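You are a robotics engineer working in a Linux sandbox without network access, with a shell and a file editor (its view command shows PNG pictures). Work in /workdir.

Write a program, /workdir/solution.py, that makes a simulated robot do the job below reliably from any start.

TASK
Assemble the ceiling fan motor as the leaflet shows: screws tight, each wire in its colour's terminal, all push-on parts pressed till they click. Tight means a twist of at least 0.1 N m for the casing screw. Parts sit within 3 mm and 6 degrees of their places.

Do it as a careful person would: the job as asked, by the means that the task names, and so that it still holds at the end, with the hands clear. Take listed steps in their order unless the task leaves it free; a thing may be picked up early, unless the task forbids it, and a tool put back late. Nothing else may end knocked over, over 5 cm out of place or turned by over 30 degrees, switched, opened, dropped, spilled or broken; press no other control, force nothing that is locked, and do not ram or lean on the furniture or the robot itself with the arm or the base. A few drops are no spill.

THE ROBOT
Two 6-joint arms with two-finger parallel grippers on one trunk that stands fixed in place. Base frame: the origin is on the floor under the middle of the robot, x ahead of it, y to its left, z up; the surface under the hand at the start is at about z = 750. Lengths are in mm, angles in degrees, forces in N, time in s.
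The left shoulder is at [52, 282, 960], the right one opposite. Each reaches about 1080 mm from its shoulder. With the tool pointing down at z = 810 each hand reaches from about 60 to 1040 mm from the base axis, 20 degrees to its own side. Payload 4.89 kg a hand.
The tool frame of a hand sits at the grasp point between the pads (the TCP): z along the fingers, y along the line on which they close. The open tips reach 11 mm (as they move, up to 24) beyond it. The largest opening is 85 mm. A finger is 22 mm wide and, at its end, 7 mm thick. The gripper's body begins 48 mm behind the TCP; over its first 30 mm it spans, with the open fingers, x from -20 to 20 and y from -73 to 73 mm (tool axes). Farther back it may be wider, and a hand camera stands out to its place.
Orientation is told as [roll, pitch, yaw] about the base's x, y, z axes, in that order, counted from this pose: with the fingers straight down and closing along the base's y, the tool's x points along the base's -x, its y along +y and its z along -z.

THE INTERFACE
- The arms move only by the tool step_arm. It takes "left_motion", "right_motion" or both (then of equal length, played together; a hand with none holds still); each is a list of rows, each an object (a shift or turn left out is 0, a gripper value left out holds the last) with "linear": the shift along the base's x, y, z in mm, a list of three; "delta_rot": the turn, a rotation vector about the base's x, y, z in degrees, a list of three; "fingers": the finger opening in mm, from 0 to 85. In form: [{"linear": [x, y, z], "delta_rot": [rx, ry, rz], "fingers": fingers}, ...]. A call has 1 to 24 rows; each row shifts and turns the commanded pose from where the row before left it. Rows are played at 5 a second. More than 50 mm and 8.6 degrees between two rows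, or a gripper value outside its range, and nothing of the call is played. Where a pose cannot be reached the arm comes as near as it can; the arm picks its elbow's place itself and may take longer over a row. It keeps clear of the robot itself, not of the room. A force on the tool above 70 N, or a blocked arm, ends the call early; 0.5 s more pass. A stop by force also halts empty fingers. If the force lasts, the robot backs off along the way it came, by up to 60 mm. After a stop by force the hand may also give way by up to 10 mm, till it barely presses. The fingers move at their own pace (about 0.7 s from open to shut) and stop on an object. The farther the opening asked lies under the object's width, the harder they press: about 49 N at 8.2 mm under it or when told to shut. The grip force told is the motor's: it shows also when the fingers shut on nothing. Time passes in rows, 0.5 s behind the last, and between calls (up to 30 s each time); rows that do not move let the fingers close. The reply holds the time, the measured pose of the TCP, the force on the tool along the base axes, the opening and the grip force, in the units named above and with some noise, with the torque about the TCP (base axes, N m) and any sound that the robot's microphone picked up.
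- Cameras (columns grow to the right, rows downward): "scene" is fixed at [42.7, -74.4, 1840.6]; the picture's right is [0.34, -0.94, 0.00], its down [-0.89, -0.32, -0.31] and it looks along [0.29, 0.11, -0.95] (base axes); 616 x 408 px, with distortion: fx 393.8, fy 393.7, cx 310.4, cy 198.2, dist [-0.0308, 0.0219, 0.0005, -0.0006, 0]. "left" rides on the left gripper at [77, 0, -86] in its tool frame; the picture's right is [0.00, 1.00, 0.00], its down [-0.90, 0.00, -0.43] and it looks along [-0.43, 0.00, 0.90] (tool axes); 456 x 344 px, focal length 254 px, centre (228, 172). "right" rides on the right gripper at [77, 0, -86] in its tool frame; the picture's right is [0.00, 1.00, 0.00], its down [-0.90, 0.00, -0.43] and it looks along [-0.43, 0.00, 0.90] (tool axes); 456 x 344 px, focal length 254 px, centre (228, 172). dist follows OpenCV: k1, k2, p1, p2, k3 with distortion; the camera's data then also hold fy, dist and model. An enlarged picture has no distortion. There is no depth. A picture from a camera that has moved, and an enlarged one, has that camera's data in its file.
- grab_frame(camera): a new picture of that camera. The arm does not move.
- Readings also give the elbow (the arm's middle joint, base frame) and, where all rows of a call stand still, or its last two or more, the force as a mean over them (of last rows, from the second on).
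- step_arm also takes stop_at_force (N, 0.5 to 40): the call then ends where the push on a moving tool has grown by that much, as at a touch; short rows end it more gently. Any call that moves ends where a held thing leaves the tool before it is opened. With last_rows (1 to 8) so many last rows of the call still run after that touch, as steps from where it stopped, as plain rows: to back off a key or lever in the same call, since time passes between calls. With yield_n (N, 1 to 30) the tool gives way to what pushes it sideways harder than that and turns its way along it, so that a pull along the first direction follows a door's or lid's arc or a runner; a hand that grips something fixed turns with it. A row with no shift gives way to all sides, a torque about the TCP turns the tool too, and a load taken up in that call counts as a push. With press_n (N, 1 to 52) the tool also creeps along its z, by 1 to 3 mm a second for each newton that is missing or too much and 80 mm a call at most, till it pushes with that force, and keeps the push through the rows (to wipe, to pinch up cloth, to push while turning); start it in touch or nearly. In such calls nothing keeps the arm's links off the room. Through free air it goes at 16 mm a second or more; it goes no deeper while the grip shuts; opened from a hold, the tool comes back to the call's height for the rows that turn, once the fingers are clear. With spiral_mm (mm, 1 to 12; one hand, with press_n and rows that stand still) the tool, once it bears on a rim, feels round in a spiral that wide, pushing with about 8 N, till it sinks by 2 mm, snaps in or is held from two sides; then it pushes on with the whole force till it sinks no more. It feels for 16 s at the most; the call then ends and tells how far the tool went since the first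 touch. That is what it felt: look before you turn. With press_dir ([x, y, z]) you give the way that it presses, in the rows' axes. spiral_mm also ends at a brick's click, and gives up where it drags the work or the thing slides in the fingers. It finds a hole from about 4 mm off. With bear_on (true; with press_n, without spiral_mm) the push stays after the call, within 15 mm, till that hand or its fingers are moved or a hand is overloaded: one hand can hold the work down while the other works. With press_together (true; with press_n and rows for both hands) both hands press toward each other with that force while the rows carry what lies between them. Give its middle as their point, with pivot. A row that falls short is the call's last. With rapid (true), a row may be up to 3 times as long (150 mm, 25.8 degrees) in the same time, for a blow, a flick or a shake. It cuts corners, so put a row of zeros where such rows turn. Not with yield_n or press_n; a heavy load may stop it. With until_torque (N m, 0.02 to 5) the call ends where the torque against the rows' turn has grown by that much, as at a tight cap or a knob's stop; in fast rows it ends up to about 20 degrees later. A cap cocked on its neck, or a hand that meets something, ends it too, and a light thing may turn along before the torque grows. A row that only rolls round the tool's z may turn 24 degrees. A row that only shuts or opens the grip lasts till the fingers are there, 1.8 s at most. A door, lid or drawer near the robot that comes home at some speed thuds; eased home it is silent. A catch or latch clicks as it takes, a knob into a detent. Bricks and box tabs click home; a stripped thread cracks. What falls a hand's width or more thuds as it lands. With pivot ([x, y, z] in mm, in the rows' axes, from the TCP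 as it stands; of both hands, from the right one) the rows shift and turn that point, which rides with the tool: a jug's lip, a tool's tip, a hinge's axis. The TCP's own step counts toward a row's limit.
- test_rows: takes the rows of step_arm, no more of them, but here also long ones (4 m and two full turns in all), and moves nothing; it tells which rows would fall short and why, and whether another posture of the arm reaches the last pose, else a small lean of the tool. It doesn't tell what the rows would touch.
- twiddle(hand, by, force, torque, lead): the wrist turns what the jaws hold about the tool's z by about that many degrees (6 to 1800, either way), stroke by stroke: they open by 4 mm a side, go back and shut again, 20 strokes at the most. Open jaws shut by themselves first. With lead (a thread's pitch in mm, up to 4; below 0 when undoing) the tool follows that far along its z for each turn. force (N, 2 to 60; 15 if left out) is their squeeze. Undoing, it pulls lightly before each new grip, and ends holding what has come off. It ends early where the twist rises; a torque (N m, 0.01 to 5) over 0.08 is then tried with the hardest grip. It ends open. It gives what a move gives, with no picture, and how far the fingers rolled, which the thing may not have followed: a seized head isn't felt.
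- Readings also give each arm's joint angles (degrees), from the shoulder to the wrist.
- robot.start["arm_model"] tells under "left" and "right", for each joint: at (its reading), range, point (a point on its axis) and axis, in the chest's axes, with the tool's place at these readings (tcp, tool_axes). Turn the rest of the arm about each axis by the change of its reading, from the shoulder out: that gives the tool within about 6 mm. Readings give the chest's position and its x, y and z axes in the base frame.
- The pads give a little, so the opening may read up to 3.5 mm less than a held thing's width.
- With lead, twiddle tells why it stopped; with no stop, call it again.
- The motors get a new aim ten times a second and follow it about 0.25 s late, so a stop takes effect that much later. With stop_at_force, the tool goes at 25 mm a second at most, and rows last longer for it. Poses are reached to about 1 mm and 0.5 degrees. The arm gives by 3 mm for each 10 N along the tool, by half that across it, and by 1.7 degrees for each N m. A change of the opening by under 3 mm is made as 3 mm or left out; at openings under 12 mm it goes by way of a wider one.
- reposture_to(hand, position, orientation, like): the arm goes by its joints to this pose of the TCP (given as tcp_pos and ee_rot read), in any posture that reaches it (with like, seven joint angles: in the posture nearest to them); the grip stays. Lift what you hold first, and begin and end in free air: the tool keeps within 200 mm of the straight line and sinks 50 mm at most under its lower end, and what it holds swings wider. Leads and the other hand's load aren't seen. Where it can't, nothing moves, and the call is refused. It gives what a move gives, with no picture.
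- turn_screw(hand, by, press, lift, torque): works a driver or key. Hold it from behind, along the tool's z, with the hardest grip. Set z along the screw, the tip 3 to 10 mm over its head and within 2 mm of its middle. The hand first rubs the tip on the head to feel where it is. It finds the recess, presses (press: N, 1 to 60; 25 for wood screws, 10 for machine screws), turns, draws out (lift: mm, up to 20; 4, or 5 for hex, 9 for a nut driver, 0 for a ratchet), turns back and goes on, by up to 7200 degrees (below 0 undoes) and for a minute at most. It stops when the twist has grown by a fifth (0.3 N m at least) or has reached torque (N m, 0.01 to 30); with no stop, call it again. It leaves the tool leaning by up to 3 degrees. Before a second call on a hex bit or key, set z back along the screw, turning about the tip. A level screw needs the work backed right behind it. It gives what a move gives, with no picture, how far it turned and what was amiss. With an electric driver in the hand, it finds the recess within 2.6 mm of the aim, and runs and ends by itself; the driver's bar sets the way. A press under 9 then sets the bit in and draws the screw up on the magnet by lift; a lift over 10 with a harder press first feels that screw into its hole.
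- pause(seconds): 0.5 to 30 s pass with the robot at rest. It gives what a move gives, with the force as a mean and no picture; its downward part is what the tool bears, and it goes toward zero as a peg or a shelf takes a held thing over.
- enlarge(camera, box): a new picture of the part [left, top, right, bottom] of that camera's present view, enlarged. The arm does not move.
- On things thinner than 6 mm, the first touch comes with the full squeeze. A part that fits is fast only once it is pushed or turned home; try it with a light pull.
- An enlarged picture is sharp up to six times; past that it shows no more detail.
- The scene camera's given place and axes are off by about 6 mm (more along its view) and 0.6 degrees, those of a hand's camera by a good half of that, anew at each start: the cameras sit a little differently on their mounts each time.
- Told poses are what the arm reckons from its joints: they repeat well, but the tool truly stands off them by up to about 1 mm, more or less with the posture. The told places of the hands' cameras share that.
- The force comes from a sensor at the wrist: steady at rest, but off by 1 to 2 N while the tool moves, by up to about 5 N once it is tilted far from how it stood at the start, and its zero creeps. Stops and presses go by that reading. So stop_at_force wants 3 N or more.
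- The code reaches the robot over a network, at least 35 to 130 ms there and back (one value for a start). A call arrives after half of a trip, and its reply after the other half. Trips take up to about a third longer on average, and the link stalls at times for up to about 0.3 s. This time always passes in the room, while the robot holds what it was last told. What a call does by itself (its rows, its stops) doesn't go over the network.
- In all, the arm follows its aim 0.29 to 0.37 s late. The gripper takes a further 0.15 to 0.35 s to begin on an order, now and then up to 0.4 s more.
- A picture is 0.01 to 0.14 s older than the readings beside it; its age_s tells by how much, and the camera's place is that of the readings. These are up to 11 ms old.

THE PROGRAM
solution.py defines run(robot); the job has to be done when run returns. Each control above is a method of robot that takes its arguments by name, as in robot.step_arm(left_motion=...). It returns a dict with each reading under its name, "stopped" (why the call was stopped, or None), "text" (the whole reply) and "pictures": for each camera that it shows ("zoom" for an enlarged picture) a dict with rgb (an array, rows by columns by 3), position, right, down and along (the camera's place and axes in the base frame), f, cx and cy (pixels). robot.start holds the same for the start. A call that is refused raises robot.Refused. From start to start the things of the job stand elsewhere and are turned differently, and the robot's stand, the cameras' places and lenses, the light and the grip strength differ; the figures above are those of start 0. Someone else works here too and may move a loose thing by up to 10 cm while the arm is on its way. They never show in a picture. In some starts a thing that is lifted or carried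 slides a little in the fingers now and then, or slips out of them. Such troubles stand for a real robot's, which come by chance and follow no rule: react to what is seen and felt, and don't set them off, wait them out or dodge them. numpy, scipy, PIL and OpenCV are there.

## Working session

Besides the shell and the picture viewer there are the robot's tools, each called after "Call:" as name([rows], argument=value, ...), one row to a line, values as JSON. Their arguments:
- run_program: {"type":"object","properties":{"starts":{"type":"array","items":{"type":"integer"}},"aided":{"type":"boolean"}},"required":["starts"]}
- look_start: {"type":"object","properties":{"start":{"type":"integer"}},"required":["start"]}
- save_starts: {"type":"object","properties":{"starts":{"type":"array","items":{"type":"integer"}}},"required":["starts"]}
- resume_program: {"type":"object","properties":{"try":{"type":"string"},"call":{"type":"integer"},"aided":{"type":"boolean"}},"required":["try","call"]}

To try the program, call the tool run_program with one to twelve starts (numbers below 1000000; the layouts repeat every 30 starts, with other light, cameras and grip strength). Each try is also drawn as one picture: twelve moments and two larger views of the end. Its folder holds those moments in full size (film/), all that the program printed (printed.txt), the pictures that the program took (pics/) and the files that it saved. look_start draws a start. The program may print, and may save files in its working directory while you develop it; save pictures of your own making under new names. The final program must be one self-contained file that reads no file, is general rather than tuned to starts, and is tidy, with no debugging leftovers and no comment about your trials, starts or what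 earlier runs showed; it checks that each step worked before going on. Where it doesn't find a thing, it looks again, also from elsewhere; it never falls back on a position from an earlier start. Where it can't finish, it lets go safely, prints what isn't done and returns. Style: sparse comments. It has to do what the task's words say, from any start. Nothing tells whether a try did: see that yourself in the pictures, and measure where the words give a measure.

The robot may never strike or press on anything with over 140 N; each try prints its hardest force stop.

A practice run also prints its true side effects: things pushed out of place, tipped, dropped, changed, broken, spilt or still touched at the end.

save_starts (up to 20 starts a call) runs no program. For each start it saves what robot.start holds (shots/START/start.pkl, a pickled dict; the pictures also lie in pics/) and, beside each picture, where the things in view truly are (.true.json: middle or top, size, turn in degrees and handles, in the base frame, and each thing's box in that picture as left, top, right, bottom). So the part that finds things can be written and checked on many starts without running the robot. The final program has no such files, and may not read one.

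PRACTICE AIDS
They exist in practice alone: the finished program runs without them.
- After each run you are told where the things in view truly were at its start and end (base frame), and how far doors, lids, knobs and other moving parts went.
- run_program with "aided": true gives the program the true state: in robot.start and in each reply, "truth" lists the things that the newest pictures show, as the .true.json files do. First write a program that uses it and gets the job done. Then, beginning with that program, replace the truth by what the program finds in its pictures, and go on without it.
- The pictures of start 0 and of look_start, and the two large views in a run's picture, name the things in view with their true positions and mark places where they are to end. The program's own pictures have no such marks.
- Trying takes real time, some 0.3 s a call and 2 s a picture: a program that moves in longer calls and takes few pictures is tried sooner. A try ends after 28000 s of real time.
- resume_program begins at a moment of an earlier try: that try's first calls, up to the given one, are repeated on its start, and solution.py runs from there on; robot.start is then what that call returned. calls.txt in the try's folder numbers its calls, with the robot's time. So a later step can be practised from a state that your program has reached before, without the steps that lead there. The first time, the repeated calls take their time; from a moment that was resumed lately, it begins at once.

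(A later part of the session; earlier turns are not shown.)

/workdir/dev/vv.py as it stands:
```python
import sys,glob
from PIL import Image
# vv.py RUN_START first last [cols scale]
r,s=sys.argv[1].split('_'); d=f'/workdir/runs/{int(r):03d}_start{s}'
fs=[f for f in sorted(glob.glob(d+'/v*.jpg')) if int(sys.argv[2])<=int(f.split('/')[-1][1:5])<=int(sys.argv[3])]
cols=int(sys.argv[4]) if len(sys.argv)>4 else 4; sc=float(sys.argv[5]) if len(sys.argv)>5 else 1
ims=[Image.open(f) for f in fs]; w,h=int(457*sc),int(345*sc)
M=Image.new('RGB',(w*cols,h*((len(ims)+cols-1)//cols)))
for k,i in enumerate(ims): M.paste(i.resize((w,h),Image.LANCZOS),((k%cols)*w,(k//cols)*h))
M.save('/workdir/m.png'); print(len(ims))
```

Call:
run_program(starts=[0,1,2,3,5,8], aided=true)

```text
start 0: the program ran to its end; ended at 846 s after 564 calls; force stops 0; side effects: none; picture: runs/018_start0/film.png
truly, at the start (base frame, mm): fan rotor middle [524.0, -105.0, 773.0], turned -90.0 degrees; wound stator middle [339.0, -105.0, 828.0], turned -177.0 degrees; brass spacer middle [264.0, 418.0, 770.0], turned 114.0 degrees; upper fan casing middle [512.0, 459.0, 784.0], turned 163.0 degrees; stop collar middle [314.0, 260.0, 775.0], turned -90.0 degrees; red-sealed bearing middle [314.0, 455.0, 775.0], turned -90.0 degrees; blue-sealed bearing middle [314.0, 385.0, 775.0], turned -90.0 degrees; casing screw middle [489.0, 263.0, 766.0], turned -8.0 degrees; nylon terminal holder middle [280.0, 50.0, 771.0], turned -142.0 degrees; running capacitor middle [295.0, -254.0, 775.0], turned -116.0 degrees; red wire tail middle [474.0, -220.0, 798.0], turned -90.0 degrees; black wire tail middle [429.0, -220.0, 798.0], turned -90.0 degrees; rubber shaft cap middle [601.0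, -279.0, 770.0], turned 44.0 degrees; fan leaflet middle [788.0, 123.0, 883.0], turned -80.0 degrees; lower fan casing middle [464.0, 110.0, 777.0], turned -90.0 degrees; fan job board middle [444.0, 110.0, 763.0], turned -90.0 degrees
truly, at the end (base frame, mm): wound stator middle [465.0, 110.0, 829.0], turned -169.0 degrees; upper fan casing middle [465.0, 110.0, 811.0], turned 149.0 degrees; blue-sealed bearing middle [465.0, 110.0, 831.0], turned -91.0 degrees; nylon terminal holder middle [465.0, 117.0, 856.0], turned -91.0 degrees; running capacitor middle [466.0, 143.0, 874.0], turned -165.0 degrees; red wire tail middle [449.0, 80.0, 887.0], turned -54.0 degrees; blue wire tail middle [465.0, 79.0, 887.0], turned -89.0 degrees; black wire tail middle [481.0, 79.0, 886.0], turned -90.0 degrees; rubber shaft cap middle [601.0, -274.0, 770.0], turned 44.0 degrees; red screwdriver middle [429.0, -295.0, 777.0], turned 180.0 degrees; fan job board middle [444.0, 110.0, 763.0], turned -90.0 degrees; fan leaflet middle [788.0, 123.0, 883.0], turned -80.0 degrees
Traceback (most recent call last):
  File "solution.py", line 1441, in run
    arm, t = simple(CAP, Pose(top.at + 3 * UP), (90, -90), opening=0); look(arm, t)
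             ~~~~~~^^^^^^^^^^^^^^^^^^^^^^^^^^^^^^^^^^^^^^^^^^^^^^^^^^
  File "solution.py", line 1409, in simple
    else: raise Stuck('gave up')
          ^^^^^^^^^^^^^^^^^^^^^^
<run_path>.Stuck: gave up

start 1: the program ran to its end; ended at 950 s after 780 calls; force stops 0; side effects: none; picture: runs/018_start1/film.png
truly, at the start (base frame, mm): fan rotor middle [474.0, -205.0, 773.0], turned -90.0 degrees; wound stator middle [304.0, -195.0, 828.0], turned -70.0 degrees; brass spacer middle [220.0, 134.0, 770.0], turned -170.0 degrees; upper fan casing middle [470.0, 376.0, 784.0], turned -179.0 degrees; stop collar middle [264.0, 160.0, 775.0], turned -90.0 degrees; red-sealed bearing middle [264.0, 355.0, 775.0], turned -90.0 degrees; blue-sealed bearing middle [264.0, 285.0, 775.0], turned -90.0 degrees; casing screw middle [290.0, 238.0, 766.0], turned 137.0 degrees; casing screw middle [200.0, -226.0, 754.0], turned -174.0 degrees; nylon terminal holder middle [253.0, -22.0, 771.0], turned -29.0 degrees; running capacitor middle [212.0, -329.0, 775.0], turned 17.0 degrees; red wire tail middle [424.0, -320.0, 798.0], turned -90.0 degrees; blue wire tail middle [334.0, -320.0, 798.0], turned -90.0 degrees; black wire tail middle [379.0, -320.0, 798.0], turned -90.0 degrees; rubber shaft cap middle [549.0, -68.0, 770.0], turned 74.0 degrees; fan leaflet middle [730.0, 35.0, 883.0], turned -101.0 degrees
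truly, at the end (base frame, mm): wound stator middle [415.0, 10.0, 829.0], turned -70.0 degrees; upper fan casing middle [414.0, 10.0, 811.0], turned 150.0 degrees; stop collar middle [264.0, 160.0, 775.0], turned -90.0 degrees; blue-sealed bearing middle [414.0, 10.0, 831.0], turned -120.0 degrees; casing screw middle [200.0, -226.0, 754.0], turned -174.0 degrees; nylon terminal holder middle [253.0, -22.0, 771.0], turned -29.0 degrees; running capacitor middle [212.0, -329.0, 775.0], turned 17.0 degrees; red wire tail middle [424.0, -320.0, 798.0], turned -90.0 degrees; blue wire tail middle [334.0, -320.0, 798.0], turned -90.0 degrees; black wire tail middle [379.0, -320.0, 798.0], turned -90.0 degrees; rubber shaft cap middle [549.0, -68.0, 770.0], turned 74.0 degrees
Traceback (most recent call last):
  File "solution.py", line 1432, in run
    arm, t = simple(SCREW, Pose([*hole.at[:2], S.at[2] + 19 + 10.4 - 4]), yaws, forces=(8,))
             ~~~~~~^^^^^^^^^^^^^^^^^^^^^^^^^^^^^^^^^^^^^^^^^^^^^^^^^^^^^^^^^^^^^^^^^^^^^^^^^
  File "solution.py", line 1409, in simple
    else: raise Stuck('gave up')
          ^^^^^^^^^^^^^^^^^^^^^^
<run_path>.Stuck: gave up

start 2: the program ran to its end; ended at 863 s after 554 calls; force stops 1, the hardest at 70 N; side effects: none; picture: runs/018_start2/film.png
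truly, at the start (base frame, mm): fan rotor middle [524.0, -205.0, 773.0], turned -90.0 degrees; wound stator middle [354.0, -195.0, 828.0], turned -70.0 degrees; brass spacer middle [260.0, 155.0, 770.0], turned 28.0 degrees; upper fan casing middle [489.0, 285.0, 784.0], turned -65.0 degrees; stop collar middle [314.0, 160.0, 775.0], turned -90.0 degrees; red-sealed bearing middle [314.0, 355.0, 775.0], turned -90.0 degrees; blue-sealed bearing middle [314.0, 285.0, 775.0], turned -90.0 degrees; casing screw middle [266.0, 248.0, 766.0], turned -11.0 degrees; casing screw middle [278.0, 350.0, 766.0], turned 27.0 degrees; casing screw middle [341.0, 103.0, 766.0], turned 93.0 degrees; nylon terminal holder middle [308.0, -25.0, 771.0], turned -1.0 degrees; running capacitor middle [264.0, -301.0, 775.0], turned -100.0 degrees; red wire tail middle [474.0, -320.0, 798.0], turned -90.0 degrees; blue wire tail middle [384.0, -320.0, 798.0], turned -90.0 degrees; black wire tail middle [429.0, -320.0, 798.0], turned -90.0 degrees; rubber shaft cap middle [618.0, -374.0, 770.0], turned -145.0 degrees
truly, at the end (base frame, mm): wound stator middle [465.0, 9.0, 829.0], turned -72.0 degrees; upper fan casing middle [465.0, 9.0, 811.0], turned -91.0 degrees; blue-sealed bearing middle [465.0, 9.0, 831.0], turned -90.0 degrees; casing screw middle [266.0, 249.0, 766.0], turned 41.0 degrees; casing screw middle [277.0, 351.0, 766.0], turned 79.0 degrees; casing screw middle [340.0, 103.0, 766.0], turned 145.0 degrees; nylon terminal holder middle [465.0, 16.0, 856.0], turned -90.0 degrees; running capacitor middle [466.0, 43.0, 873.0], turned 12.0 degrees; red wire tail middle [450.0, -22.0, 887.0], turned -88.0 degrees; blue wire tail middle [466.0, -22.0, 887.0], turned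 -90.0 degrees; black wire tail middle [482.0, -22.0, 886.0], turned -91.0 degrees; rubber shaft cap middle [619.0, -384.0, 770.0], turned -146.0 degrees; red screwdriver middle [429.0, -395.0, 777.0], turned -180.0 degrees; fan leaflet middle [786.0, -1.0, 883.0], turned -88.0 degrees; lower fan casing middle [466.0, 9.0, 777.0], turned -90.0 degrees; fan job board middle [444.0, 10.0, 763.0], turned -90.0 degrees
Traceback (most recent call last):
  File "solution.py", line 1441, in run
    arm, t = simple(CAP, Pose(top.at + 3 * UP), (90, -90), opening=0); look(arm, t)
             ~~~~~~^^^^^^^^^^^^^^^^^^^^^^^^^^^^^^^^^^^^^^^^^^^^^^^^^^
  File "solution.py", line 1409, in simple
    else: raise Stuck('gave up')
          ^^^^^^^^^^^^^^^^^^^^^^
<run_path>.Stuck: gave up

start 3: the program ran to its end; ended at 674 s after 423 calls; force stops 0; side effects: none; picture: runs/018_start3/film.png
truly, at the start (base frame, mm): fan rotor middle [624.0, -255.0, 773.0], turned -90.0 degrees; wound stator middle [454.0, -245.0, 828.0], turned -70.0 degrees; brass spacer middle [473.0, 131.0, 770.0], turned 174.0 degrees; upper fan casing middle [618.0, 313.0, 784.0], turned -174.0 degrees; stop collar middle [414.0, 110.0, 775.0], turned -90.0 degrees; red-sealed bearing middle [414.0, 305.0, 775.0], turned -90.0 degrees; blue-sealed bearing middle [414.0, 235.0, 775.0], turned -90.0 degrees; casing screw middle [337.0, 149.0, 754.0], turned 159.0 degrees; casing screw middle [589.0, 143.0, 766.0], turned 1.0 degrees; casing screw middle [339.0, 92.0, 754.0], turned 136.0 degrees; nylon terminal holder middle [399.0, -29.0, 771.0], turned -47.0 degrees; running capacitor middle [381.0, -439.0, 775.0], turned -26.0 degrees; red wire tail middle [574.0, -370.0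, 798.0], turned -90.0 degrees; blue wire tail middle [484.0, -370.0, 798.0], turned -90.0 degrees; black wire tail middle [529.0, -370.0, 798.0], turned -90.0 degrees; rubber shaft cap middle [724.0, -391.0, 770.0], turned 170.0 degrees
truly, at the end (base frame, mm): fan rotor middle [565.0, -41.0, 785.0], turned -60.0 degrees; wound stator middle [564.0, -41.0, 829.0], turned -71.0 degrees; brass spacer middle [565.0, -41.0, 805.0], turned 180.0 degrees; upper fan casing middle [565.0, -41.0, 811.0], turned 150.0 degrees; stop collar middle [414.0, 110.0, 775.0], turned -90.0 degrees; red-sealed bearing middle [564.0, -41.0, 772.0], turned -88.0 degrees; blue-sealed bearing middle [565.0, -41.0, 831.0], turned -90.0 degrees; casing screw middle [521.0, 35.0, 796.0], turned 24.0 degrees; casing screw middle [651.0, -41.0, 796.0], turned -105.0 degrees; casing screw middle [521.0, -116.0, 796.0], turned -38.0 degrees; nylon terminal holder middle [399.0, -29.0, 771.0], turned -47.0 degrees; running capacitor middle [381.0, -439.0, 775.0], turned -26.0 degrees; red wire tail middle [574.0, -370.0, 798.0], turned -90.0 degrees; blue wire tail middle [484.0, -370.0, 798.0], turned -90.0 degrees; black wire tail middle [529.0, -370.0, 798.0], turned -90.0 degrees; rubber shaft cap middle [724.0, -391.0, 770.0], turned 170.0 degrees

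start 5: the program ran to its end; ended at 699 s after 417 calls; force stops 0; side effects: none; picture: runs/018_start5/film.png
truly, at the start (base frame, mm): fan rotor middle [624.0, -155.0, 773.0], turned -90.0 degrees; wound stator middle [394.0, -167.0, 825.0], turned -34.0 degrees; brass spacer middle [370.0, 371.0, 770.0], turned 14.0 degrees; upper fan casing middle [594.0, 366.0, 784.0], turned 107.0 degrees; stop collar middle [414.0, 210.0, 775.0], turned -90.0 degrees; red-sealed bearing middle [414.0, 405.0, 775.0], turned -90.0 degrees; blue-sealed bearing middle [414.0, 335.0, 775.0], turned -90.0 degrees; casing screw middle [573.0, 204.0, 766.0], turned 155.0 degrees; nylon terminal holder middle [403.0, -8.0, 771.0], turned -78.0 degrees; running capacitor middle [371.0, -328.0, 776.0], turned -151.0 degrees; red wire tail middle [574.0, -270.0, 798.0], turned -90.0 degrees; blue wire tail middle [484.0, -270.0, 798.0], turned -90.0 degrees; black wire tail middle [529.0, -270.0, 798.0], turned -90.0 degrees; rubber shaft cap middle [667.0, -287.0, 770.0], turned -49.0 degrees; red screwdriver middle [529.0, -345.0, 777.0], turned -180.0 degrees; lower fan casing middle [564.0, 60.0, 777.0], turned -90.0 degrees
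truly, at the end (base frame, mm): fan rotor middle [565.0, 59.0, 785.0], turned -60.0 degrees; wound stator middle [564.0, 59.0, 829.0], turned 35.0 degrees; brass spacer middle [564.0, 59.0, 805.0], turned 10.0 degrees; upper fan casing middle [564.0, 59.0, 811.0], turned 149.0 degrees; stop collar middle [414.0, 210.0, 775.0], turned -90.0 degrees; red-sealed bearing middle [564.0, 59.0, 772.0], turned -90.0 degrees; blue-sealed bearing middle [564.0, 59.0, 831.0], turned -91.0 degrees; casing screw middle [651.0, 59.0, 796.0], turned -109.0 degrees; casing screw middle [520.0, -16.0, 796.0], turned 165.0 degrees; casing screw middle [521.0, 135.0, 796.0], turned 5.0 degrees; nylon terminal holder middle [403.0, -8.0, 771.0], turned -78.0 degrees; running capacitor middle [371.0, -328.0, 776.0], turned -151.0 degrees; red wire tail middle [574.0, -270.0, 798.0], turned -90.0 degrees; blue wire tail middle [484.0, -270.0, 798.0], turned -90.0 degrees; black wire tail middle [529.0, -270.0, 798.0], turned -90.0 degrees; rubber shaft cap middle [667.0, -287.0, 770.0], turned -49.0 degrees

start 8: the program ran to its end; ended at 921 s after 591 calls; force stops 2, the hardest at 71 N; side effects: none; picture: runs/018_start8/film.png
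truly, at the start (base frame, mm): fan rotor middle [524.0, -205.0, 773.0], turned -90.0 degrees; wound stator middle [354.0, -195.0, 828.0], turned -70.0 degrees; brass spacer middle [264.0, 369.0, 770.0], turned -60.0 degrees; upper fan casing middle [489.0, 285.0, 784.0], turned -65.0 degrees; stop collar middle [314.0, 160.0, 775.0], turned -90.0 degrees; red-sealed bearing middle [314.0, 355.0, 775.0], turned -90.0 degrees; blue-sealed bearing middle [314.0, 285.0, 775.0], turned -90.0 degrees; casing screw middle [233.0, -80.0, 754.0], turned 175.0 degrees; casing screw middle [236.0, -226.0, 754.0], turned 162.0 degrees; nylon terminal holder middle [303.0, -58.0, 771.0], turned -78.0 degrees; running capacitor middle [344.0, -306.0, 775.0], turned -106.0 degrees; red wire tail middle [474.0, -320.0, 798.0], turned -90.0 degrees; blue wire tail middle [384.0, -320.0, 798.0], turned -90.0 degrees; black wire tail middle [429.0, -320.0, 798.0], turned -90.0 degrees; rubber shaft cap middle [600.0, -360.0, 770.0], turned 8.0 degrees; fan leaflet middle [785.0, -39.0, 883.0], turned -79.0 degrees
truly, at the end (base frame, mm): wound stator middle [466.0, 11.0, 829.0], turned -65.0 degrees; upper fan casing middle [466.0, 11.0, 811.0], turned -91.0 degrees; casing screw middle [233.0, -80.0, 754.0], turned 175.0 degrees; casing screw middle [236.0, -226.0, 754.0], turned 162.0 degrees; nylon terminal holder middle [465.0, 17.0, 856.0], turned -81.0 degrees; running capacitor middle [462.0, 42.0, 877.0], turned -158.0 degrees; red wire tail middle [456.0, -22.0, 887.0], turned -84.0 degrees; blue wire tail middle [472.0, -20.0, 887.0], turned -86.0 degrees; black wire tail middle [488.0, -17.0, 886.0], turned -87.0 degrees; rubber shaft cap middle [600.0, -361.0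, 770.0], turned 8.0 degrees; red screwdriver middle [429.0, -395.0, 777.0], turned -180.0 degrees; fan leaflet middle [785.0, -39.0, 883.0], turned -79.0 degrees; fan job board middle [444.0, 10.0, 763.0], turned -90.0 degrees
Traceback (most recent call last):
  File "solution.py", line 1441, in run
    arm, t = simple(CAP, Pose(top.at + 3 * UP), (90, -90), opening=0); look(arm, t)
             ~~~~~~^^^^^^^^^^^^^^^^^^^^^^^^^^^^^^^^^^^^^^^^^^^^^^^^^^
  File "solution.py", line 1409, in simple
    else: raise Stuck('gave up')
          ^^^^^^^^^^^^^^^^^^^^^^
<run_path>.Stuck: gave up
```

```bash
cd /workdir; cat > dev/ll.sh <<'E'
#!/bin/bash
# ll.sh RUN_START first last [width]: log slice
d=$(printf "/workdir/runs/%03d_start%s" ${1%_*} ${1#*_})
awk -v a=$2 -v b=$3 '{n=$1; sub("#","",n); if (n ~ /^[0-9]+$/) cur=n+0; if (cur>=a && cur<=b) print}' $d/log.txt | grep -v CHECKPOINT | cut -c1-${4:-170}
E
chmod +x dev/ll.sh; for s in 0 2 8; do echo == $s; grep -E '^#' runs/018_start$s/log.txt | grep -E 'insert|pushed|thumb|spiral|TROUBLE|measure' | sed -E 's/^#([0-9]+) t[0-9]+ /\1 /; s/ \[[0-9.,-]+\]$//; s/measure ([a-z ]+) <[^>]*>/M \1/; s/ b-?[0-9]+ / /' | tr '\n' ';' | sed 's/; *\([0-9]* insert\)/\n\1/g'; echo; done
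```

```text
== 0
85 insert False 1.98;85 pushed False 1.98;91 thumb True 1.34 -0.06;98 M red bearing <463.7,110.0,777.5 t0.5 y0.0> 0.94
118 insert False 0.47;120 pushed False 0.27;127 M rotor <464.1,110.8,794.9 t0.7 y-0.0> 0.77;132 M red bearing <463.8,110.0,777.2 t0.2 y-0.0> 0.93
153 insert False 0.92;157 pushed False 1.01;164 M stator <464.3,109.9,792.3 t0.2 y-0.0> 0.74;169 M shaft <464.5,110.1,888.5 t1.5 y-0.0> 0.71
189 insert False 14.31;189 pushed False 14.31;196 M spacer <464.0,109.8,804.7 t0.7 y0.0> 0.52
225 insert False -2.08;229 pushed False -8.88;236 M upper casing <465.6,109.7,793.8 t0.3 y0.3> 0.66;241 M shaft <464.2,109.8,889.5 t1.3 y-0.0> 0.82
271 insert False 1.68;271 pushed False 1.68;279 thumb True 1.34 0.24;286 M blue bearing <464.3,109.6,837.0 t0.3 y-0.0> 0.54;292 M shaft <464.3,110.1,889.7 t1.3 y-0.0> 0.86
313 insert False 0.66;317 pushed False -2.04;326 thumb False -0.18 -0.18;333 M stop collar <465.8,109.6,844.2 t1.4 y0.0> 0.40
353 insert True 14.56;354 spiral 7.67;356 after spiral 7.57;359 pushed True 2.37;366 M terminal holder <464.7,109.4,864.5 t1.5 y-0.8> 0.66
396 insert True 7.00;397 spiral 3.50;399 after spiral 3.60;402 pushed True 0.30;409 M capacitor <466.8,144.5,873.9 t0.4 y0.0> 0.68
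430 insert False 1.69;432 pushed True 1.09;439 M red wire <446.6,78.8,883.4 t1.2 y0.0> 0.31
460 insert True 1.80;464 pushed False 0.60;471 M blue wire <464.6,76.7,886.4 t0.5 y0.0> 0.34
501 insert False 0.71;505 pushed False -0.09;512 M black wire <478.4,77.6,884.1 t1.4 y0.0> 0.39;518 M shaft <464.9,110.5,890.0 t1.1 y-0.0> 0.82;532 TROUBLE the fingers missed the rubber cap;547 TROUBLE the fingers missed the rubber cap;562 TROUBLE the fingers missed the rubber cap;
== 2
84 insert False 1.94;84 pushed False 1.94;91 thumb True 1.24 0.14;98 M red bearing <464.0,9.9,777.1 t0.4 y-0.0> 0.93
117 insert False 1.49;119 pushed False 1.71;126 M rotor <464.0,9.9,795.0 t0.1 y0.0> 0.81;131 M red bearing <464.4,9.7,776.4 t1.0 y-0.0> 0.51
151 insert False 1.38;155 pushed False 1.08;162 M stator <464.5,10.1,791.5 t0.1 y-0.0> 0.77;167 M shaft <464.5,9.6,888.4 t1.0 y-0.0> 0.77
186 insert False 13.37;186 pushed False 13.37;193 M spacer <464.4,9.9,804.5 t0.9 y0.0> 0.38
215 insert False -1.97;219 pushed False -7.97;226 M upper casing <464.5,9.8,793.7 t0.2 y-0.1> 0.74;231 M shaft <464.3,8.5,889.4 t1.1 y0.0> 0.72
250 insert False 0.32;250 pushed False 0.32;257 thumb True 0.59 -0.61;264 M blue bearing <464.4,9.0,836.9 t0.4 y-0.0> 0.49;270 M shaft <464.6,8.6,889.6 t1.7 y-0.0> 0.86
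290 insert False 0.13;294 pushed False -1.37;303 thumb False -0.56 -0.46;310 M stop collar <468.1,8.8,837.0 t1.0 y-0.0> 0.40
331 insert True 21.02;332 spiral 15.42;334 after spiral 15.42;338 pushed True 9.42;345 M terminal holder <466.4,9.2,862.2 t2.4 y-0.4> 0.51
387 insert True 6.17;388 spiral 1.76;390 after spiral 1.76;394 pushed False 0.16;403 thumb False 2.28 2.28;410 M capacitor <467.3,45.4,871.2 t1.1 y0.0> 0.67
430 insert True 11.62;431 spiral 1.62;433 after spiral 1.62;437 pushed False 0.52;444 M red wire <447.5,-23.6,882.6 t1.1 y-0.0> 0.34
465 insert False 1.63;467 pushed True 0.73;474 M blue wire <465.2,-24.2,886.7 t0.3 y0.0> 0.42
495 insert True 2.41;497 pushed True 1.71;504 M black wire <481.7,-21.3,881.4 t1.5 y0.0> 0.70;510 M shaft <465.6,9.3,888.3 t0.1 y-0.0> 0.75;524 TROUBLE the fingers missed the rubber cap;539 TROUBLE the fingers missed the rubber cap;552 TROUBLE the fingers missed the rubber cap;
== 8
82 insert False 2.80;82 pushed False 2.80;89 thumb True 2.26 1.16;96 M red bearing <464.1,9.6,777.4 t1.2 y0.0> 0.94
116 insert False 1.51;118 pushed False 1.73;125 M rotor <464.8,8.9,794.8 t0.2 y0.0> 0.83;130 M red bearing <464.4,9.6,776.4 t1.3 y-0.0> 0.93
191 insert False 0.97;195 pushed False 0.87;202 M stator <464.2,9.5,791.1 t0.1 y0.0> 0.76;207 M shaft <464.4,9.5,888.7 t1.8 y-0.0> 0.78
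226 insert False 14.58;226 pushed False 14.58;233 M spacer <464.6,9.3,803.8 t1.2 y-0.0> 0.61
255 insert False -2.53;259 pushed False -7.33;266 M upper casing <464.3,7.8,793.8 t0.2 y-0.4> 0.68;271 M shaft <465.7,9.4,889.0 t0.8 y-0.0> 0.71
290 insert False 1.25;290 pushed False 1.25;297 thumb True 0.53 -0.37;304 M blue bearing <465.9,9.1,837.2 t0.3 y-0.0> 0.55;310 M shaft <465.8,9.4,889.8 t0.5 y-0.0> 0.87
330 insert False -0.33;334 pushed False -1.23;343 thumb False -0.64 -0.84;350 M stop collar <471.9,7.9,833.1 t2.7 y-0.0> 0.47
371 insert True 24.47;372 spiral 19.17;374 after spiral 19.07;378 pushed True 11.88;385 M terminal holder <469.7,8.9,853.7 t2.3 y-0.2> 0.30
416 insert True 23.50;417 spiral 12.61;419 after spiral 12.51;423 pushed False 11.21;432 thumb False 13.45 10.85;439 M capacitor <466.3,42.3,871.8 t1.7 y0.0> 0.46
458 insert True 21.69;459 spiral 12.19;461 after spiral 12.29;465 pushed False 10.19;472 M red wire <451.9,-24.1,883.1 t0.9 y0.0> 0.34
493 insert True 12.96;494 spiral 13.06;496 after spiral 13.06;500 pushed False 11.56;507 M blue wire <466.2,-20.2,876.1 t1.4 y-0.0> 0.31
528 insert True 23.26;529 spiral 12.46;531 after spiral 12.56;535 pushed False 10.75;542 M black wire <484.3,-18.4,870.1 t1.6 y-0.0> 0.41;548 M shaft <466.4,10.5,888.6 t1.3 y-0.0> 0.85;560 TROUBLE the fingers missed the rubber cap;574 TROUBLE the fingers missed the rubber cap;589 TROUBLE the fingers missed the rubber cap;
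```

```bash
cd /workdir && for s in 0 2 8; do echo == $s; grep -A1 -E '^#.* measure (stator|spacer|upper|blue bear|stop|term|capa|red wire|blue wire|black wire)' runs/018_start$s/log.txt | grep truth | sed 's/   truth //' | tr '\n' ';'; echo; done; dev/ll.sh 18_0 313 359 200 | grep -v 'f=85'
```

```text
== 0
wound stator [464,110,829] z[768,889] tilt 0 yaw -176;brass spacer [464,110,805] z[796,813] tilt 0 yaw 104;upper fan casing [465,110,811] z[789,832] tilt 0 yaw 151;blue-sealed bearing [464,110,831] z[825,836] tilt 0 yaw -90;stop collar [465,109,841] z[836,846] tilt 0 yaw -90;nylon terminal holder [465,116,856] z[846,866] tilt 1 yaw -91;running capacitor [467,143,871] z[848,894] tilt 1 yaw -167;red wire tail [447,79,886] z[853,920] tilt 2 yaw -56;blue wire tail [465,79,886] z[853,920] tilt 2 yaw -89;black wire tail [481,79,886] z[853,920] tilt 2 yaw -90;
== 2
wound stator [464,10,829] z[768,889] tilt 0 yaw -70;brass spacer [464,10,805] z[796,813] tilt 0 yaw 110;upper fan casing [464,10,811] z[789,832] tilt 0 yaw -90;blue-sealed bearing [465,9,831] z[825,836] tilt 0 yaw -90;stop collar [464,9,841] z[836,846] tilt 0 yaw -90;nylon terminal holder [466,16,856] z[846,865] tilt 0 yaw -90;running capacitor [467,43,870] z[846,894] tilt 3 yaw 9;red wire tail [448,-22,886] z[852,920] tilt 3 yaw -89;blue wire tail [465,-22,886] z[853,920] tilt 2 yaw -90;black wire tail [482,-22,886] z[853,920] tilt 2 yaw -91;
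== 8
wound stator [464,10,829] z[768,889] tilt 0 yaw -70;brass spacer [464,9,805] z[796,813] tilt 0 yaw -67;upper fan casing [464,8,811] z[789,832] tilt 0 yaw -90;blue-sealed bearing [466,9,831] z[825,836] tilt 0 yaw -90;stop collar [466,9,841] z[836,846] tilt 0 yaw -90;nylon terminal holder [467,17,856] z[846,865] tilt 0 yaw -90;running capacitor [465,43,874] z[851,898] tilt 1 yaw -166;red wire tail [452,-23,886] z[852,920] tilt 3 yaw -88;blue wire tail [468,-19,887] z[853,920] tilt 2 yaw -90;black wire tail [488,-17,886] z[852,920] tilt 3 yaw -87;
  313 L8 stop_at_force=8 p[464.2,109.9,863.4] r[-0.5,0.3,0.1] F[-1.6,0.4,7.7] T[0.13,0.07,0.04] op26.0 
#313 t438 insert False 0.66 [464.1,110.0,862.7]
  314 L4 press_n=15 p[464.3,109.8,863.3] r[-0.3,0.2,0.1] F[-3.1,1.6,15.4] T[0.18,0.08,0.05] op26.0 
  315 L4 press_n=28 p[464.4,109.8,863.3] r[-0.5,0.2,0.1] F[-6.1,3.3,27.9] T[0.13,0.15,0.03] op26.0 
  316 L4 press_n=38 p[464.8,109.6,860.5] r[-0.3,0.0,0.1] F[-4.4,5.1,35.0] T[0.22,0.21,0.03] op26.0 
  317 L4 press_n=2 p[464.6,109.5,860.7] r[-0.5,0.3,0.0] F[-0.1,0.3,3.2] T[-0.01,0.01,0.02] op26.0 
#317 t444 pushed False -2.04
  318 L1  f=34 p[464.8,109.8,859.4] r[-0.5,0.3,0.0] F[0.2,0.4,0.1] T[-0.05,0.03,0.02] op34.7 
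  319 L1  p[464.1,110.4,883.9] r[0.1,0.0,0.0] F[0.0,-0.3,-0.6] T[0.04,-0.01,0.02] op34.7 
  320 L1  f=18 p[464.2,110.5,883.8] r[0.1,0.0,0.0] F[0.0,0.0,-0.6] T[0.0,0.0,0.02] op17.7 
  321 L8 stop_at_force=5.0 p[463.9,110.2,871.0] r[0.1,0.0,0.0] F[-0.4,0.1,0.7] T[-0.03,-0.03,0.01] op17.7 TOUCH
  322 L4 press_n=15 p[464.0,110.0,870.7] r[0.0,-0.1,0.0] F[-3.3,2.0,15.3] T[0.0,0.08,0.01] op18.0 
  323 L4 press_n=28 p[464.0,109.8,870.5] r[0.0,-0.2,0.0] F[-6.0,3.0,27.7] T[0.04,0.16,0.01] op18.3 
  324 L4 press_n=40 p[464.3,110.0,870.6] r[-0.1,-0.1,0.0] F[-8.5,4.9,40.2] T[0.07,0.19,-0.01] op17.1 
  325 L4 press_n=50 p[464.4,109.9,870.5] r[-0.2,-0.1,0.0] F[-11.2,6.5,50.2] T[0.07,0.2,0.0] op17.1 
  326 L4 press_n=2 p[464.2,109.8,871.0] r[-0.2,0.0,0.0] F[2.1,-1.1,2.7] T[-0.07,-0.05,0.01] op16.1 
#326 t458 thumb False -0.18 -0.18
  327 L1  p[464.2,109.9,878.8] r[-0.1,0.2,0.0] F[0.1,0.4,-1.1] T[-0.04,0.02,0.01] op16.1 stopped in row 1 (left hand): the held thing left the tool; the commanded pose is now the measured one
  329 L2  p[464.2,109.6,929.5] r[-0.1,0.2,0.0] F[-0.3,-0.1,-1.0] T[0.03,-0.05,0.01] op18.9 
#333 t465 measure stop collar <464.3,110.1,847.0 t0.0 b0 y0.0> <465.8,109.6,844.2 t1.4 b-107 y0.0> 0.40
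   truth stop collar [465,109,841] z[836,846] tilt 0 yaw -90
  334 L15  p[430.1,360.5,1440.3] r[0.1,-0.3,0.0] F[-0.2,0.1,-0.4] T[0.0,-0.05,0.01] op85.2 
  337 R4  p[314.9,44.7,855.3] r[0.0,0.0,0.0] F[-1.2,0.2,0.7] T[-0.03,-0.14,-0.01] op85.2 
#340 t478 inspect terminal holder right <275.0,46.2,779.9 t2.8 b-20 y-52.0> 0.86
   truth nylon terminal holder [280,50,771] z[762,780] tilt 0 yaw -142
#341 t478 pick terminal holder right <275.5,46.1,790.9 t180.0 b0 y-142.0> 23.50 37.50 1.27
  342 R6  f=38 p[275.7,46.5,812.6] r[0.0,0.2,37.9] F[-0.8,0.1,0.8] T[-0.03,-0.11,-0.01] op37.2 
  343 R2  p[275.6,46.3,812.8] r[0.0,0.1,37.9] F[-1.1,-0.1,0.8] T[-0.01,-0.16,-0.01] op37.2 
  344 R12 stop_at_force=5.0 p[275.4,45.6,790.2] r[-0.2,-0.3,37.9] F[-1.3,0.0,0.7] T[-0.03,-0.17,0.0] op37.2 
  345 R1  f=0 p[275.4,45.6,790.2] r[-0.2,-0.3,37.9] F[-1.4,0.0,1.0] T[-0.03,-0.18,0.0] op22.3 
  346 R1  p[275.4,45.6,790.2] r[-0.2,-0.3,37.9] F[-1.5,0.4,0.9] T[-0.08,-0.2,0.0] op22.3 
  347 R5  p[275.3,45.5,815.7] r[-0.2,-0.3,37.9] F[-0.8,0.1,-0.5] T[-0.02,-0.09,-0.03] op22.3 
  349 R11  p[464.2,110.5,926.5] r[-2.6,-1.8,90.2] F[-1.1,0.0,0.0] T[-0.02,-0.16,-0.02] op22.3 
#350 t493 in hand terminal holder <-0.1,0.7,10.9 t176.8 b-125 y19.9> <0.5,-0.1,10.6 t177.2 b-63 y144.2> 0.65
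   truth nylon terminal holder [465,118,908] z[895,920] tilt 4 yaw -90
  351 R2  p[463.6,110.1,926.6] r[-2.5,1.1,89.6] F[-0.9,0.5,-0.1] T[-0.09,-0.12,-0.02] op22.3 
  352 R2  p[464.2,111.7,926.4] r[-2.5,1.1,89.7] F[-0.8,0.5,-0.1] T[-0.09,-0.11,-0.01] op22.3 
  353 R24 stop_at_force=8 p[463.6,110.7,886.7] r[-2.2,1.3,89.6] F[-1.2,-0.5,-0.3] T[-0.03,0.03,-0.04] op22.3 TOUCH
#353 t500 insert True 14.56 [463.7,110.9,872.8]
  354 R3 press_n=12 spiral_mm=4 p[463.7,109.6,879.8] r[-2.5,1.6,89.1] F[-0.3,0.2,8.8] T[-0.13,-0.08,-0.02] op22.3 the right tool went since the first touch: [-0.8, -1.4, -7.1]
#354 t517 spiral 7.67
  355 R4 press_n=2 p[462.7,109.0,879.8] r[-2.5,1.5,89.1] F[1.5,0.8,1.0] T[-0.02,-0.19,-0.03] op22.3 
  356 R5 stop_at_force=8 p[463.2,109.4,879.7] r[-2.4,1.5,89.1] F[0.2,0.2,1.5] T[-0.01,-0.09,-0.03] op22.3 TOUCH
#356 t520 after spiral 7.57
  357 R4 press_n=15 p[463.5,109.9,879.6] r[-2.5,1.5,89.1] F[0.2,-0.7,13.7] T[-0.18,-0.02,-0.02] op22.3 
  358 R4 press_n=28 p[464.2,109.7,874.5] r[-2.5,1.3,89.1] F[-1.2,0.6,19.4] T[-0.13,0.06,-0.01] op22.3 heard: snap
  359 R4 press_n=2 p[463.9,109.7,874.5] r[-2.6,1.4,89.1] F[1.5,1.0,2.9] T[-0.01,-0.15,0.0] op22.3 
#359 t525 pushed True 2.37
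```

```bash
cd /workdir && python3 dev/vv.py 18_0 286 530 6 0.68
```

```text
41
```

View /workdir/m.png

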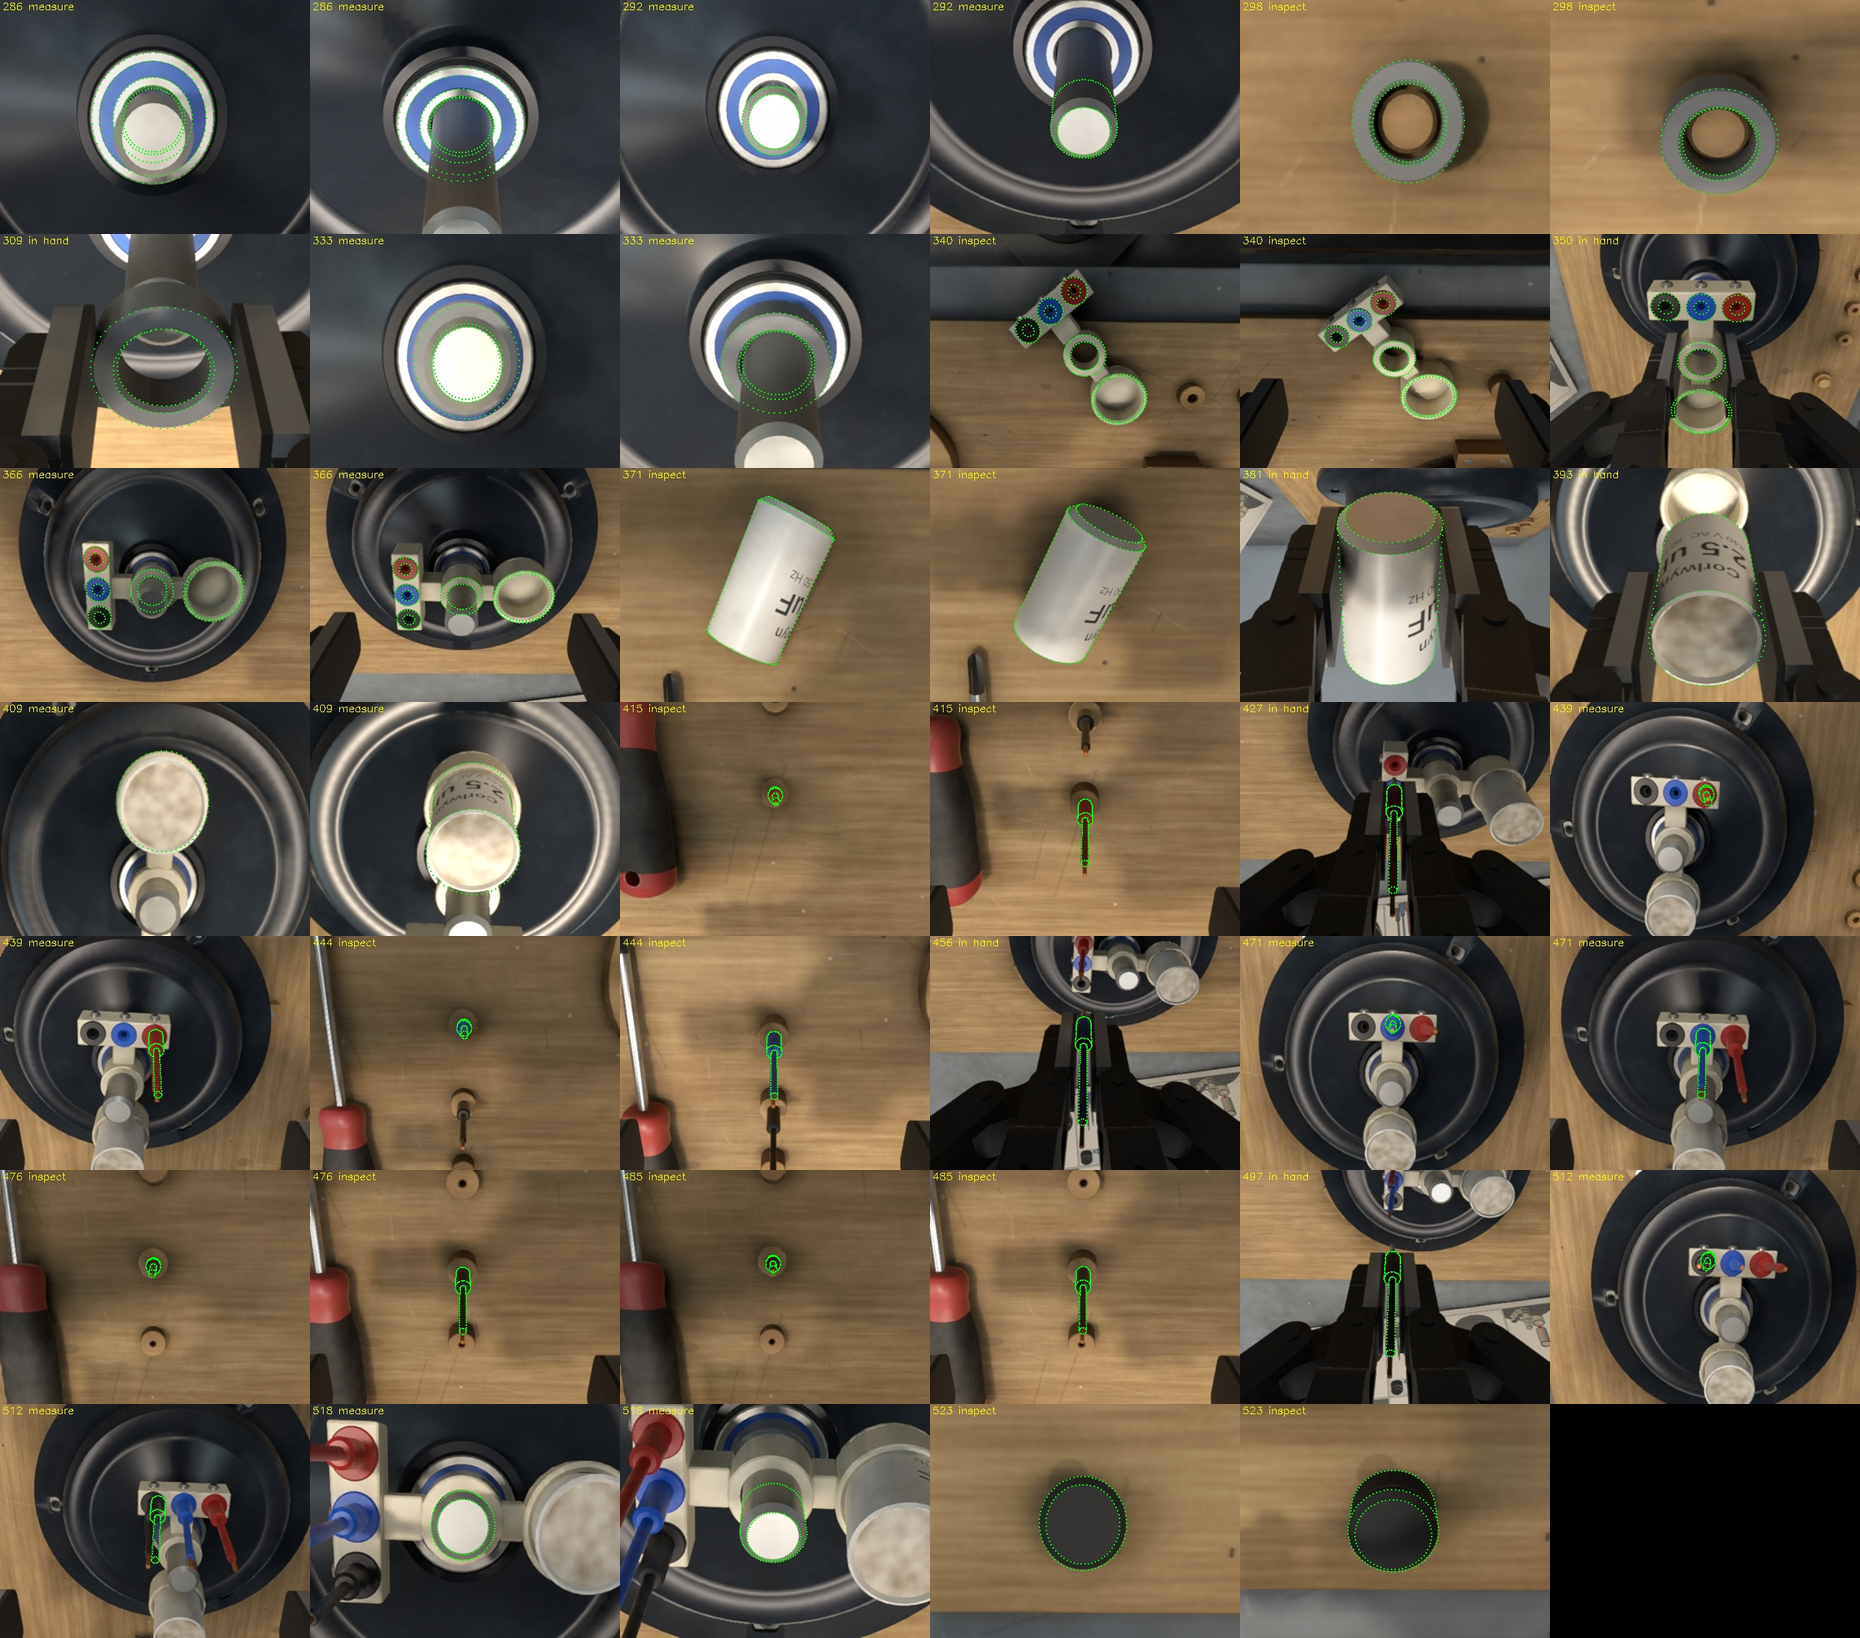

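```bash
cd /workdir && for s in 0 1 2 3 5 8; do echo "== $s: $(awk '/^#.* pick /{p=$4" "$5} /heard|exceed|force on|above 70/{o=$0; sub(/ p\[.*F/," F",o); sub(/ T\[[^]]*\]/,"",o); sub(/the (left|right) tool went.*heard/,"heard",o); printf "[%s:%s] ", p, substr(o,2,75)}' runs/018_start$s/log.txt | tr -s ' ')"; done; dev/ll.sh 18_0 523 533 | grep -v f=85;  dev/ll.sh 18_2 519 524 | grep -v f=85; grep TROUBLE runs/018_start[135]/log.txt
```

```text
== 0: [red bearing: 90 R4 press_n=15 F[-0.6,-2.3,13.5] op0.0 heard: snap] [blue bearing: 278 R4 press_n=40 F[-7.7,-6.9,40.1] op20.1 heard: snap] [terminal holder: 358 R4 press_n=28 F[-1.2,0.6,19.4] op22.3 heard: snap] [capacitor right: 401 L4 press_n=28 F[-5.2,3.8,26.6] op26.4 heard: snap] [red wire: 431 R4 press_n=15 F[-2.8,-2.1,14.0] op7.8 heard: snap] [blue wire: 460 R16 stop_at_force=8 F[-1.2,0.0,1.1] op7.8 heard: snap TOUCH] [black wire: 501 R17 stop_at_force=8 F[-0.4,-0.8,7.7] op7.8 heard: snap] 
== 1: [red bearing: 78 R4 press_n=40 F[-8.4,-8.0,41.0] op0.0 head pan, tilt: [5.6, 61.9] heard] [blue bearing: 260 R4 press_n=28 F[-4.8,-1.6,27.2] op18.7 head pan, tilt: [5.6, 61.9] hea] 
== 2: [red bearing: 90 R4 press_n=28 F[-5.5,-4.4,27.1] op0.0 heard: snap] [blue bearing: 256 L4 press_n=28 F[-4.6,4.3,26.2] op19.5 heard: snap] [terminal holder: 337 R4 press_n=38 F[-6.3,-2.6,35.1] op22.4 heard: snap] [capacitor left: 389 R4 press_n=2 F[-0.3,3.5,2.9] op26.2 heard: snap] [red wire: 431 R3 press_n=12 spiral_mm=4 F[-0.1,-0.7,2.9] op7.7 heard: snap stopped i] [blue wire: 466 R4 press_n=15 F[-2.1,-5.0,14.8] op7.7 heard: snap] [black wire: 496 R4 press_n=15 F[0.2,-3.7,14.4] op7.7 heard: snap] [rubber cap: 523 R1 f=38 F[-0.5,0.4,1.4] op37.8 stops so far: 1, the hardest at 70 N s] 
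== 3: [red bearing: 80 L4 press_n=28 F[-5.8,5.4,28.6] op0.0 heard: snap] [blue bearing: 249 L4 press_n=28 F[-5.4,4.4,28.3] op19.2 heard: snap] 
== 5: [red bearing: 78 L4 press_n=40 F[-6.9,5.2,39.4] op0.0 heard: snap] [blue bearing: 245 L4 press_n=40 F[-8.6,4.0,38.7] op19.6 heard: snap] 
== 8: [red bearing: 88 R4 press_n=28 F[-5.4,-5.1,26.9] op0.0 heard: snap] [upper casing: 259 L4 press_n=2 F[-3.6,-2.2,-0.7] op42.3 stops so far: 1, the hardest at ] [blue bearing: 296 L4 press_n=28 F[-5.9,1.2,25.9] op16.8 heard: snap stops so far: 1, the] [terminal holder: 377 R4 press_n=38 F[-5.9,-3.6,35.3] op22.4 heard: snap stops so far: 1, th] [capacitor right: 398 R1 F[-0.3,0.1,-0.1] op26.2 stops so far: 2, the hardest at 71 N stopp] [red wire: 459 R3 press_n=12 spiral_mm=4 F[0.1,-0.2,1.6] op7.7 heard: snap stops so f] [blue wire: 493 R22 stop_at_force=8 F[-0.4,-0.8,0.5] op7.7 heard: snap stops so far: 2] [black wire: 529 R3 press_n=12 spiral_mm=4 F[0.3,-0.3,1.7] op7.7 heard: snap stops so f] 
#523 t799 inspect rubber cap right <600.9,-278.9,779.7 t1.4 b175 y0.0> 0.92
   truth rubber shaft cap [601,-279,770] z[762,779] tilt 0 yaw 44
#524 t799 pick rubber cap right <600.5,-278.9,796.7 t180.0 b0 y180.0> 24 38 0.00
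  525 R3  f=38 p[601.3,-279.1,811.3] r[-0.2,0.0,0.2] F[-0.6,-0.6,1.4] T[0.06,-0.07,0.0] op38.4 
  526 R2  p[600.0,-278.3,811.4] r[-0.2,-0.1,0.2] F[-0.5,-0.7,1.3] T[0.1,-0.05,0.01] op38.4 
  527 R2  p[600.4,-279.2,812.5] r[0.3,0.1,0.2] F[-0.8,-0.5,0.9] T[0.07,-0.1,0.0] op38.4 
  528 R9 stop_at_force=5.0 p[600.9,-279.3,795.8] r[0.3,0.1,-0.3] F[-1.0,-0.7,1.8] T[0.09,-0.12,0.01] op38.4 
  529 R1  f=0 p[600.8,-279.3,796.3] r[-0.2,0.0,-0.3] F[-1.1,-0.9,2.8] T[0.03,-0.09,0.02] op15.5 
  530 R1  p[600.8,-279.3,796.3] r[-0.2,0.0,-0.3] F[-0.7,-1.1,2.9] T[0.03,-0.08,0.02] op15.5 
  531 R1  f=38 p[600.8,-279.4,795.3] r[0.1,0.1,-0.3] F[-0.4,-0.6,1.4] T[0.07,-0.05,-0.01] op38.1 
  532 R1  p[600.6,-278.6,812.2] r[0.1,0.1,-0.3] F[-1.0,-0.1,1.2] T[-0.01,-0.15,-0.02] op38.1 
#532 t811 TROUBLE the fingers missed the rubber cap
  519 R2  p[618.1,-375.3,810.9] r[0.1,0.1,0.0] F[-0.3,0.3,1.3] T[-0.02,-0.04,0.03] op38.1 
  520 R8 stop_at_force=5.0 p[616.8,-374.0,795.7] r[-0.4,0.0,0.0] F[-0.2,0.7,1.0] T[-0.07,-0.03,0.03] op38.1 
  521 R1  f=0 p[616.9,-373.8,796.3] r[-0.4,-0.1,0.0] F[-0.1,1.0,3.4] T[-0.08,-0.07,0.02] op15.7 
  522 R1  p[616.9,-373.9,796.3] r[-0.4,0.0,0.0] F[0.0,1.1,3.4] T[-0.09,-0.07,0.03] op15.7 
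  523 R1  f=38 p[616.5,-373.7,796.0] r[-0.4,0.0,0.0] F[-0.5,0.4,1.4] T[-0.03,-0.07,0.04] op37.8 stops so far: 1, the hardest at 70 N stopped in row 1 (right hand): the fo
  524 R1  p[618.0,-374.6,810.7] r[0.1,0.1,0.0] F[0.1,0.2,0.1] T[-0.01,0.01,0.02] op19.2 stops so far: 1, the hardest at 70 N
#524 t827 TROUBLE the fingers missed the rubber cap
runs/018_start1/log.txt:#370 t549 TROUBLE there is no way to grip the screw
runs/018_start1/log.txt:#765 t921 TROUBLE there is no way to grip the screw
runs/018_start1/log.txt:#771 t934 TROUBLE there is no way to grip the screw
runs/018_start1/log.txt:#778 t950 TROUBLE there is no way to grip the screw
```

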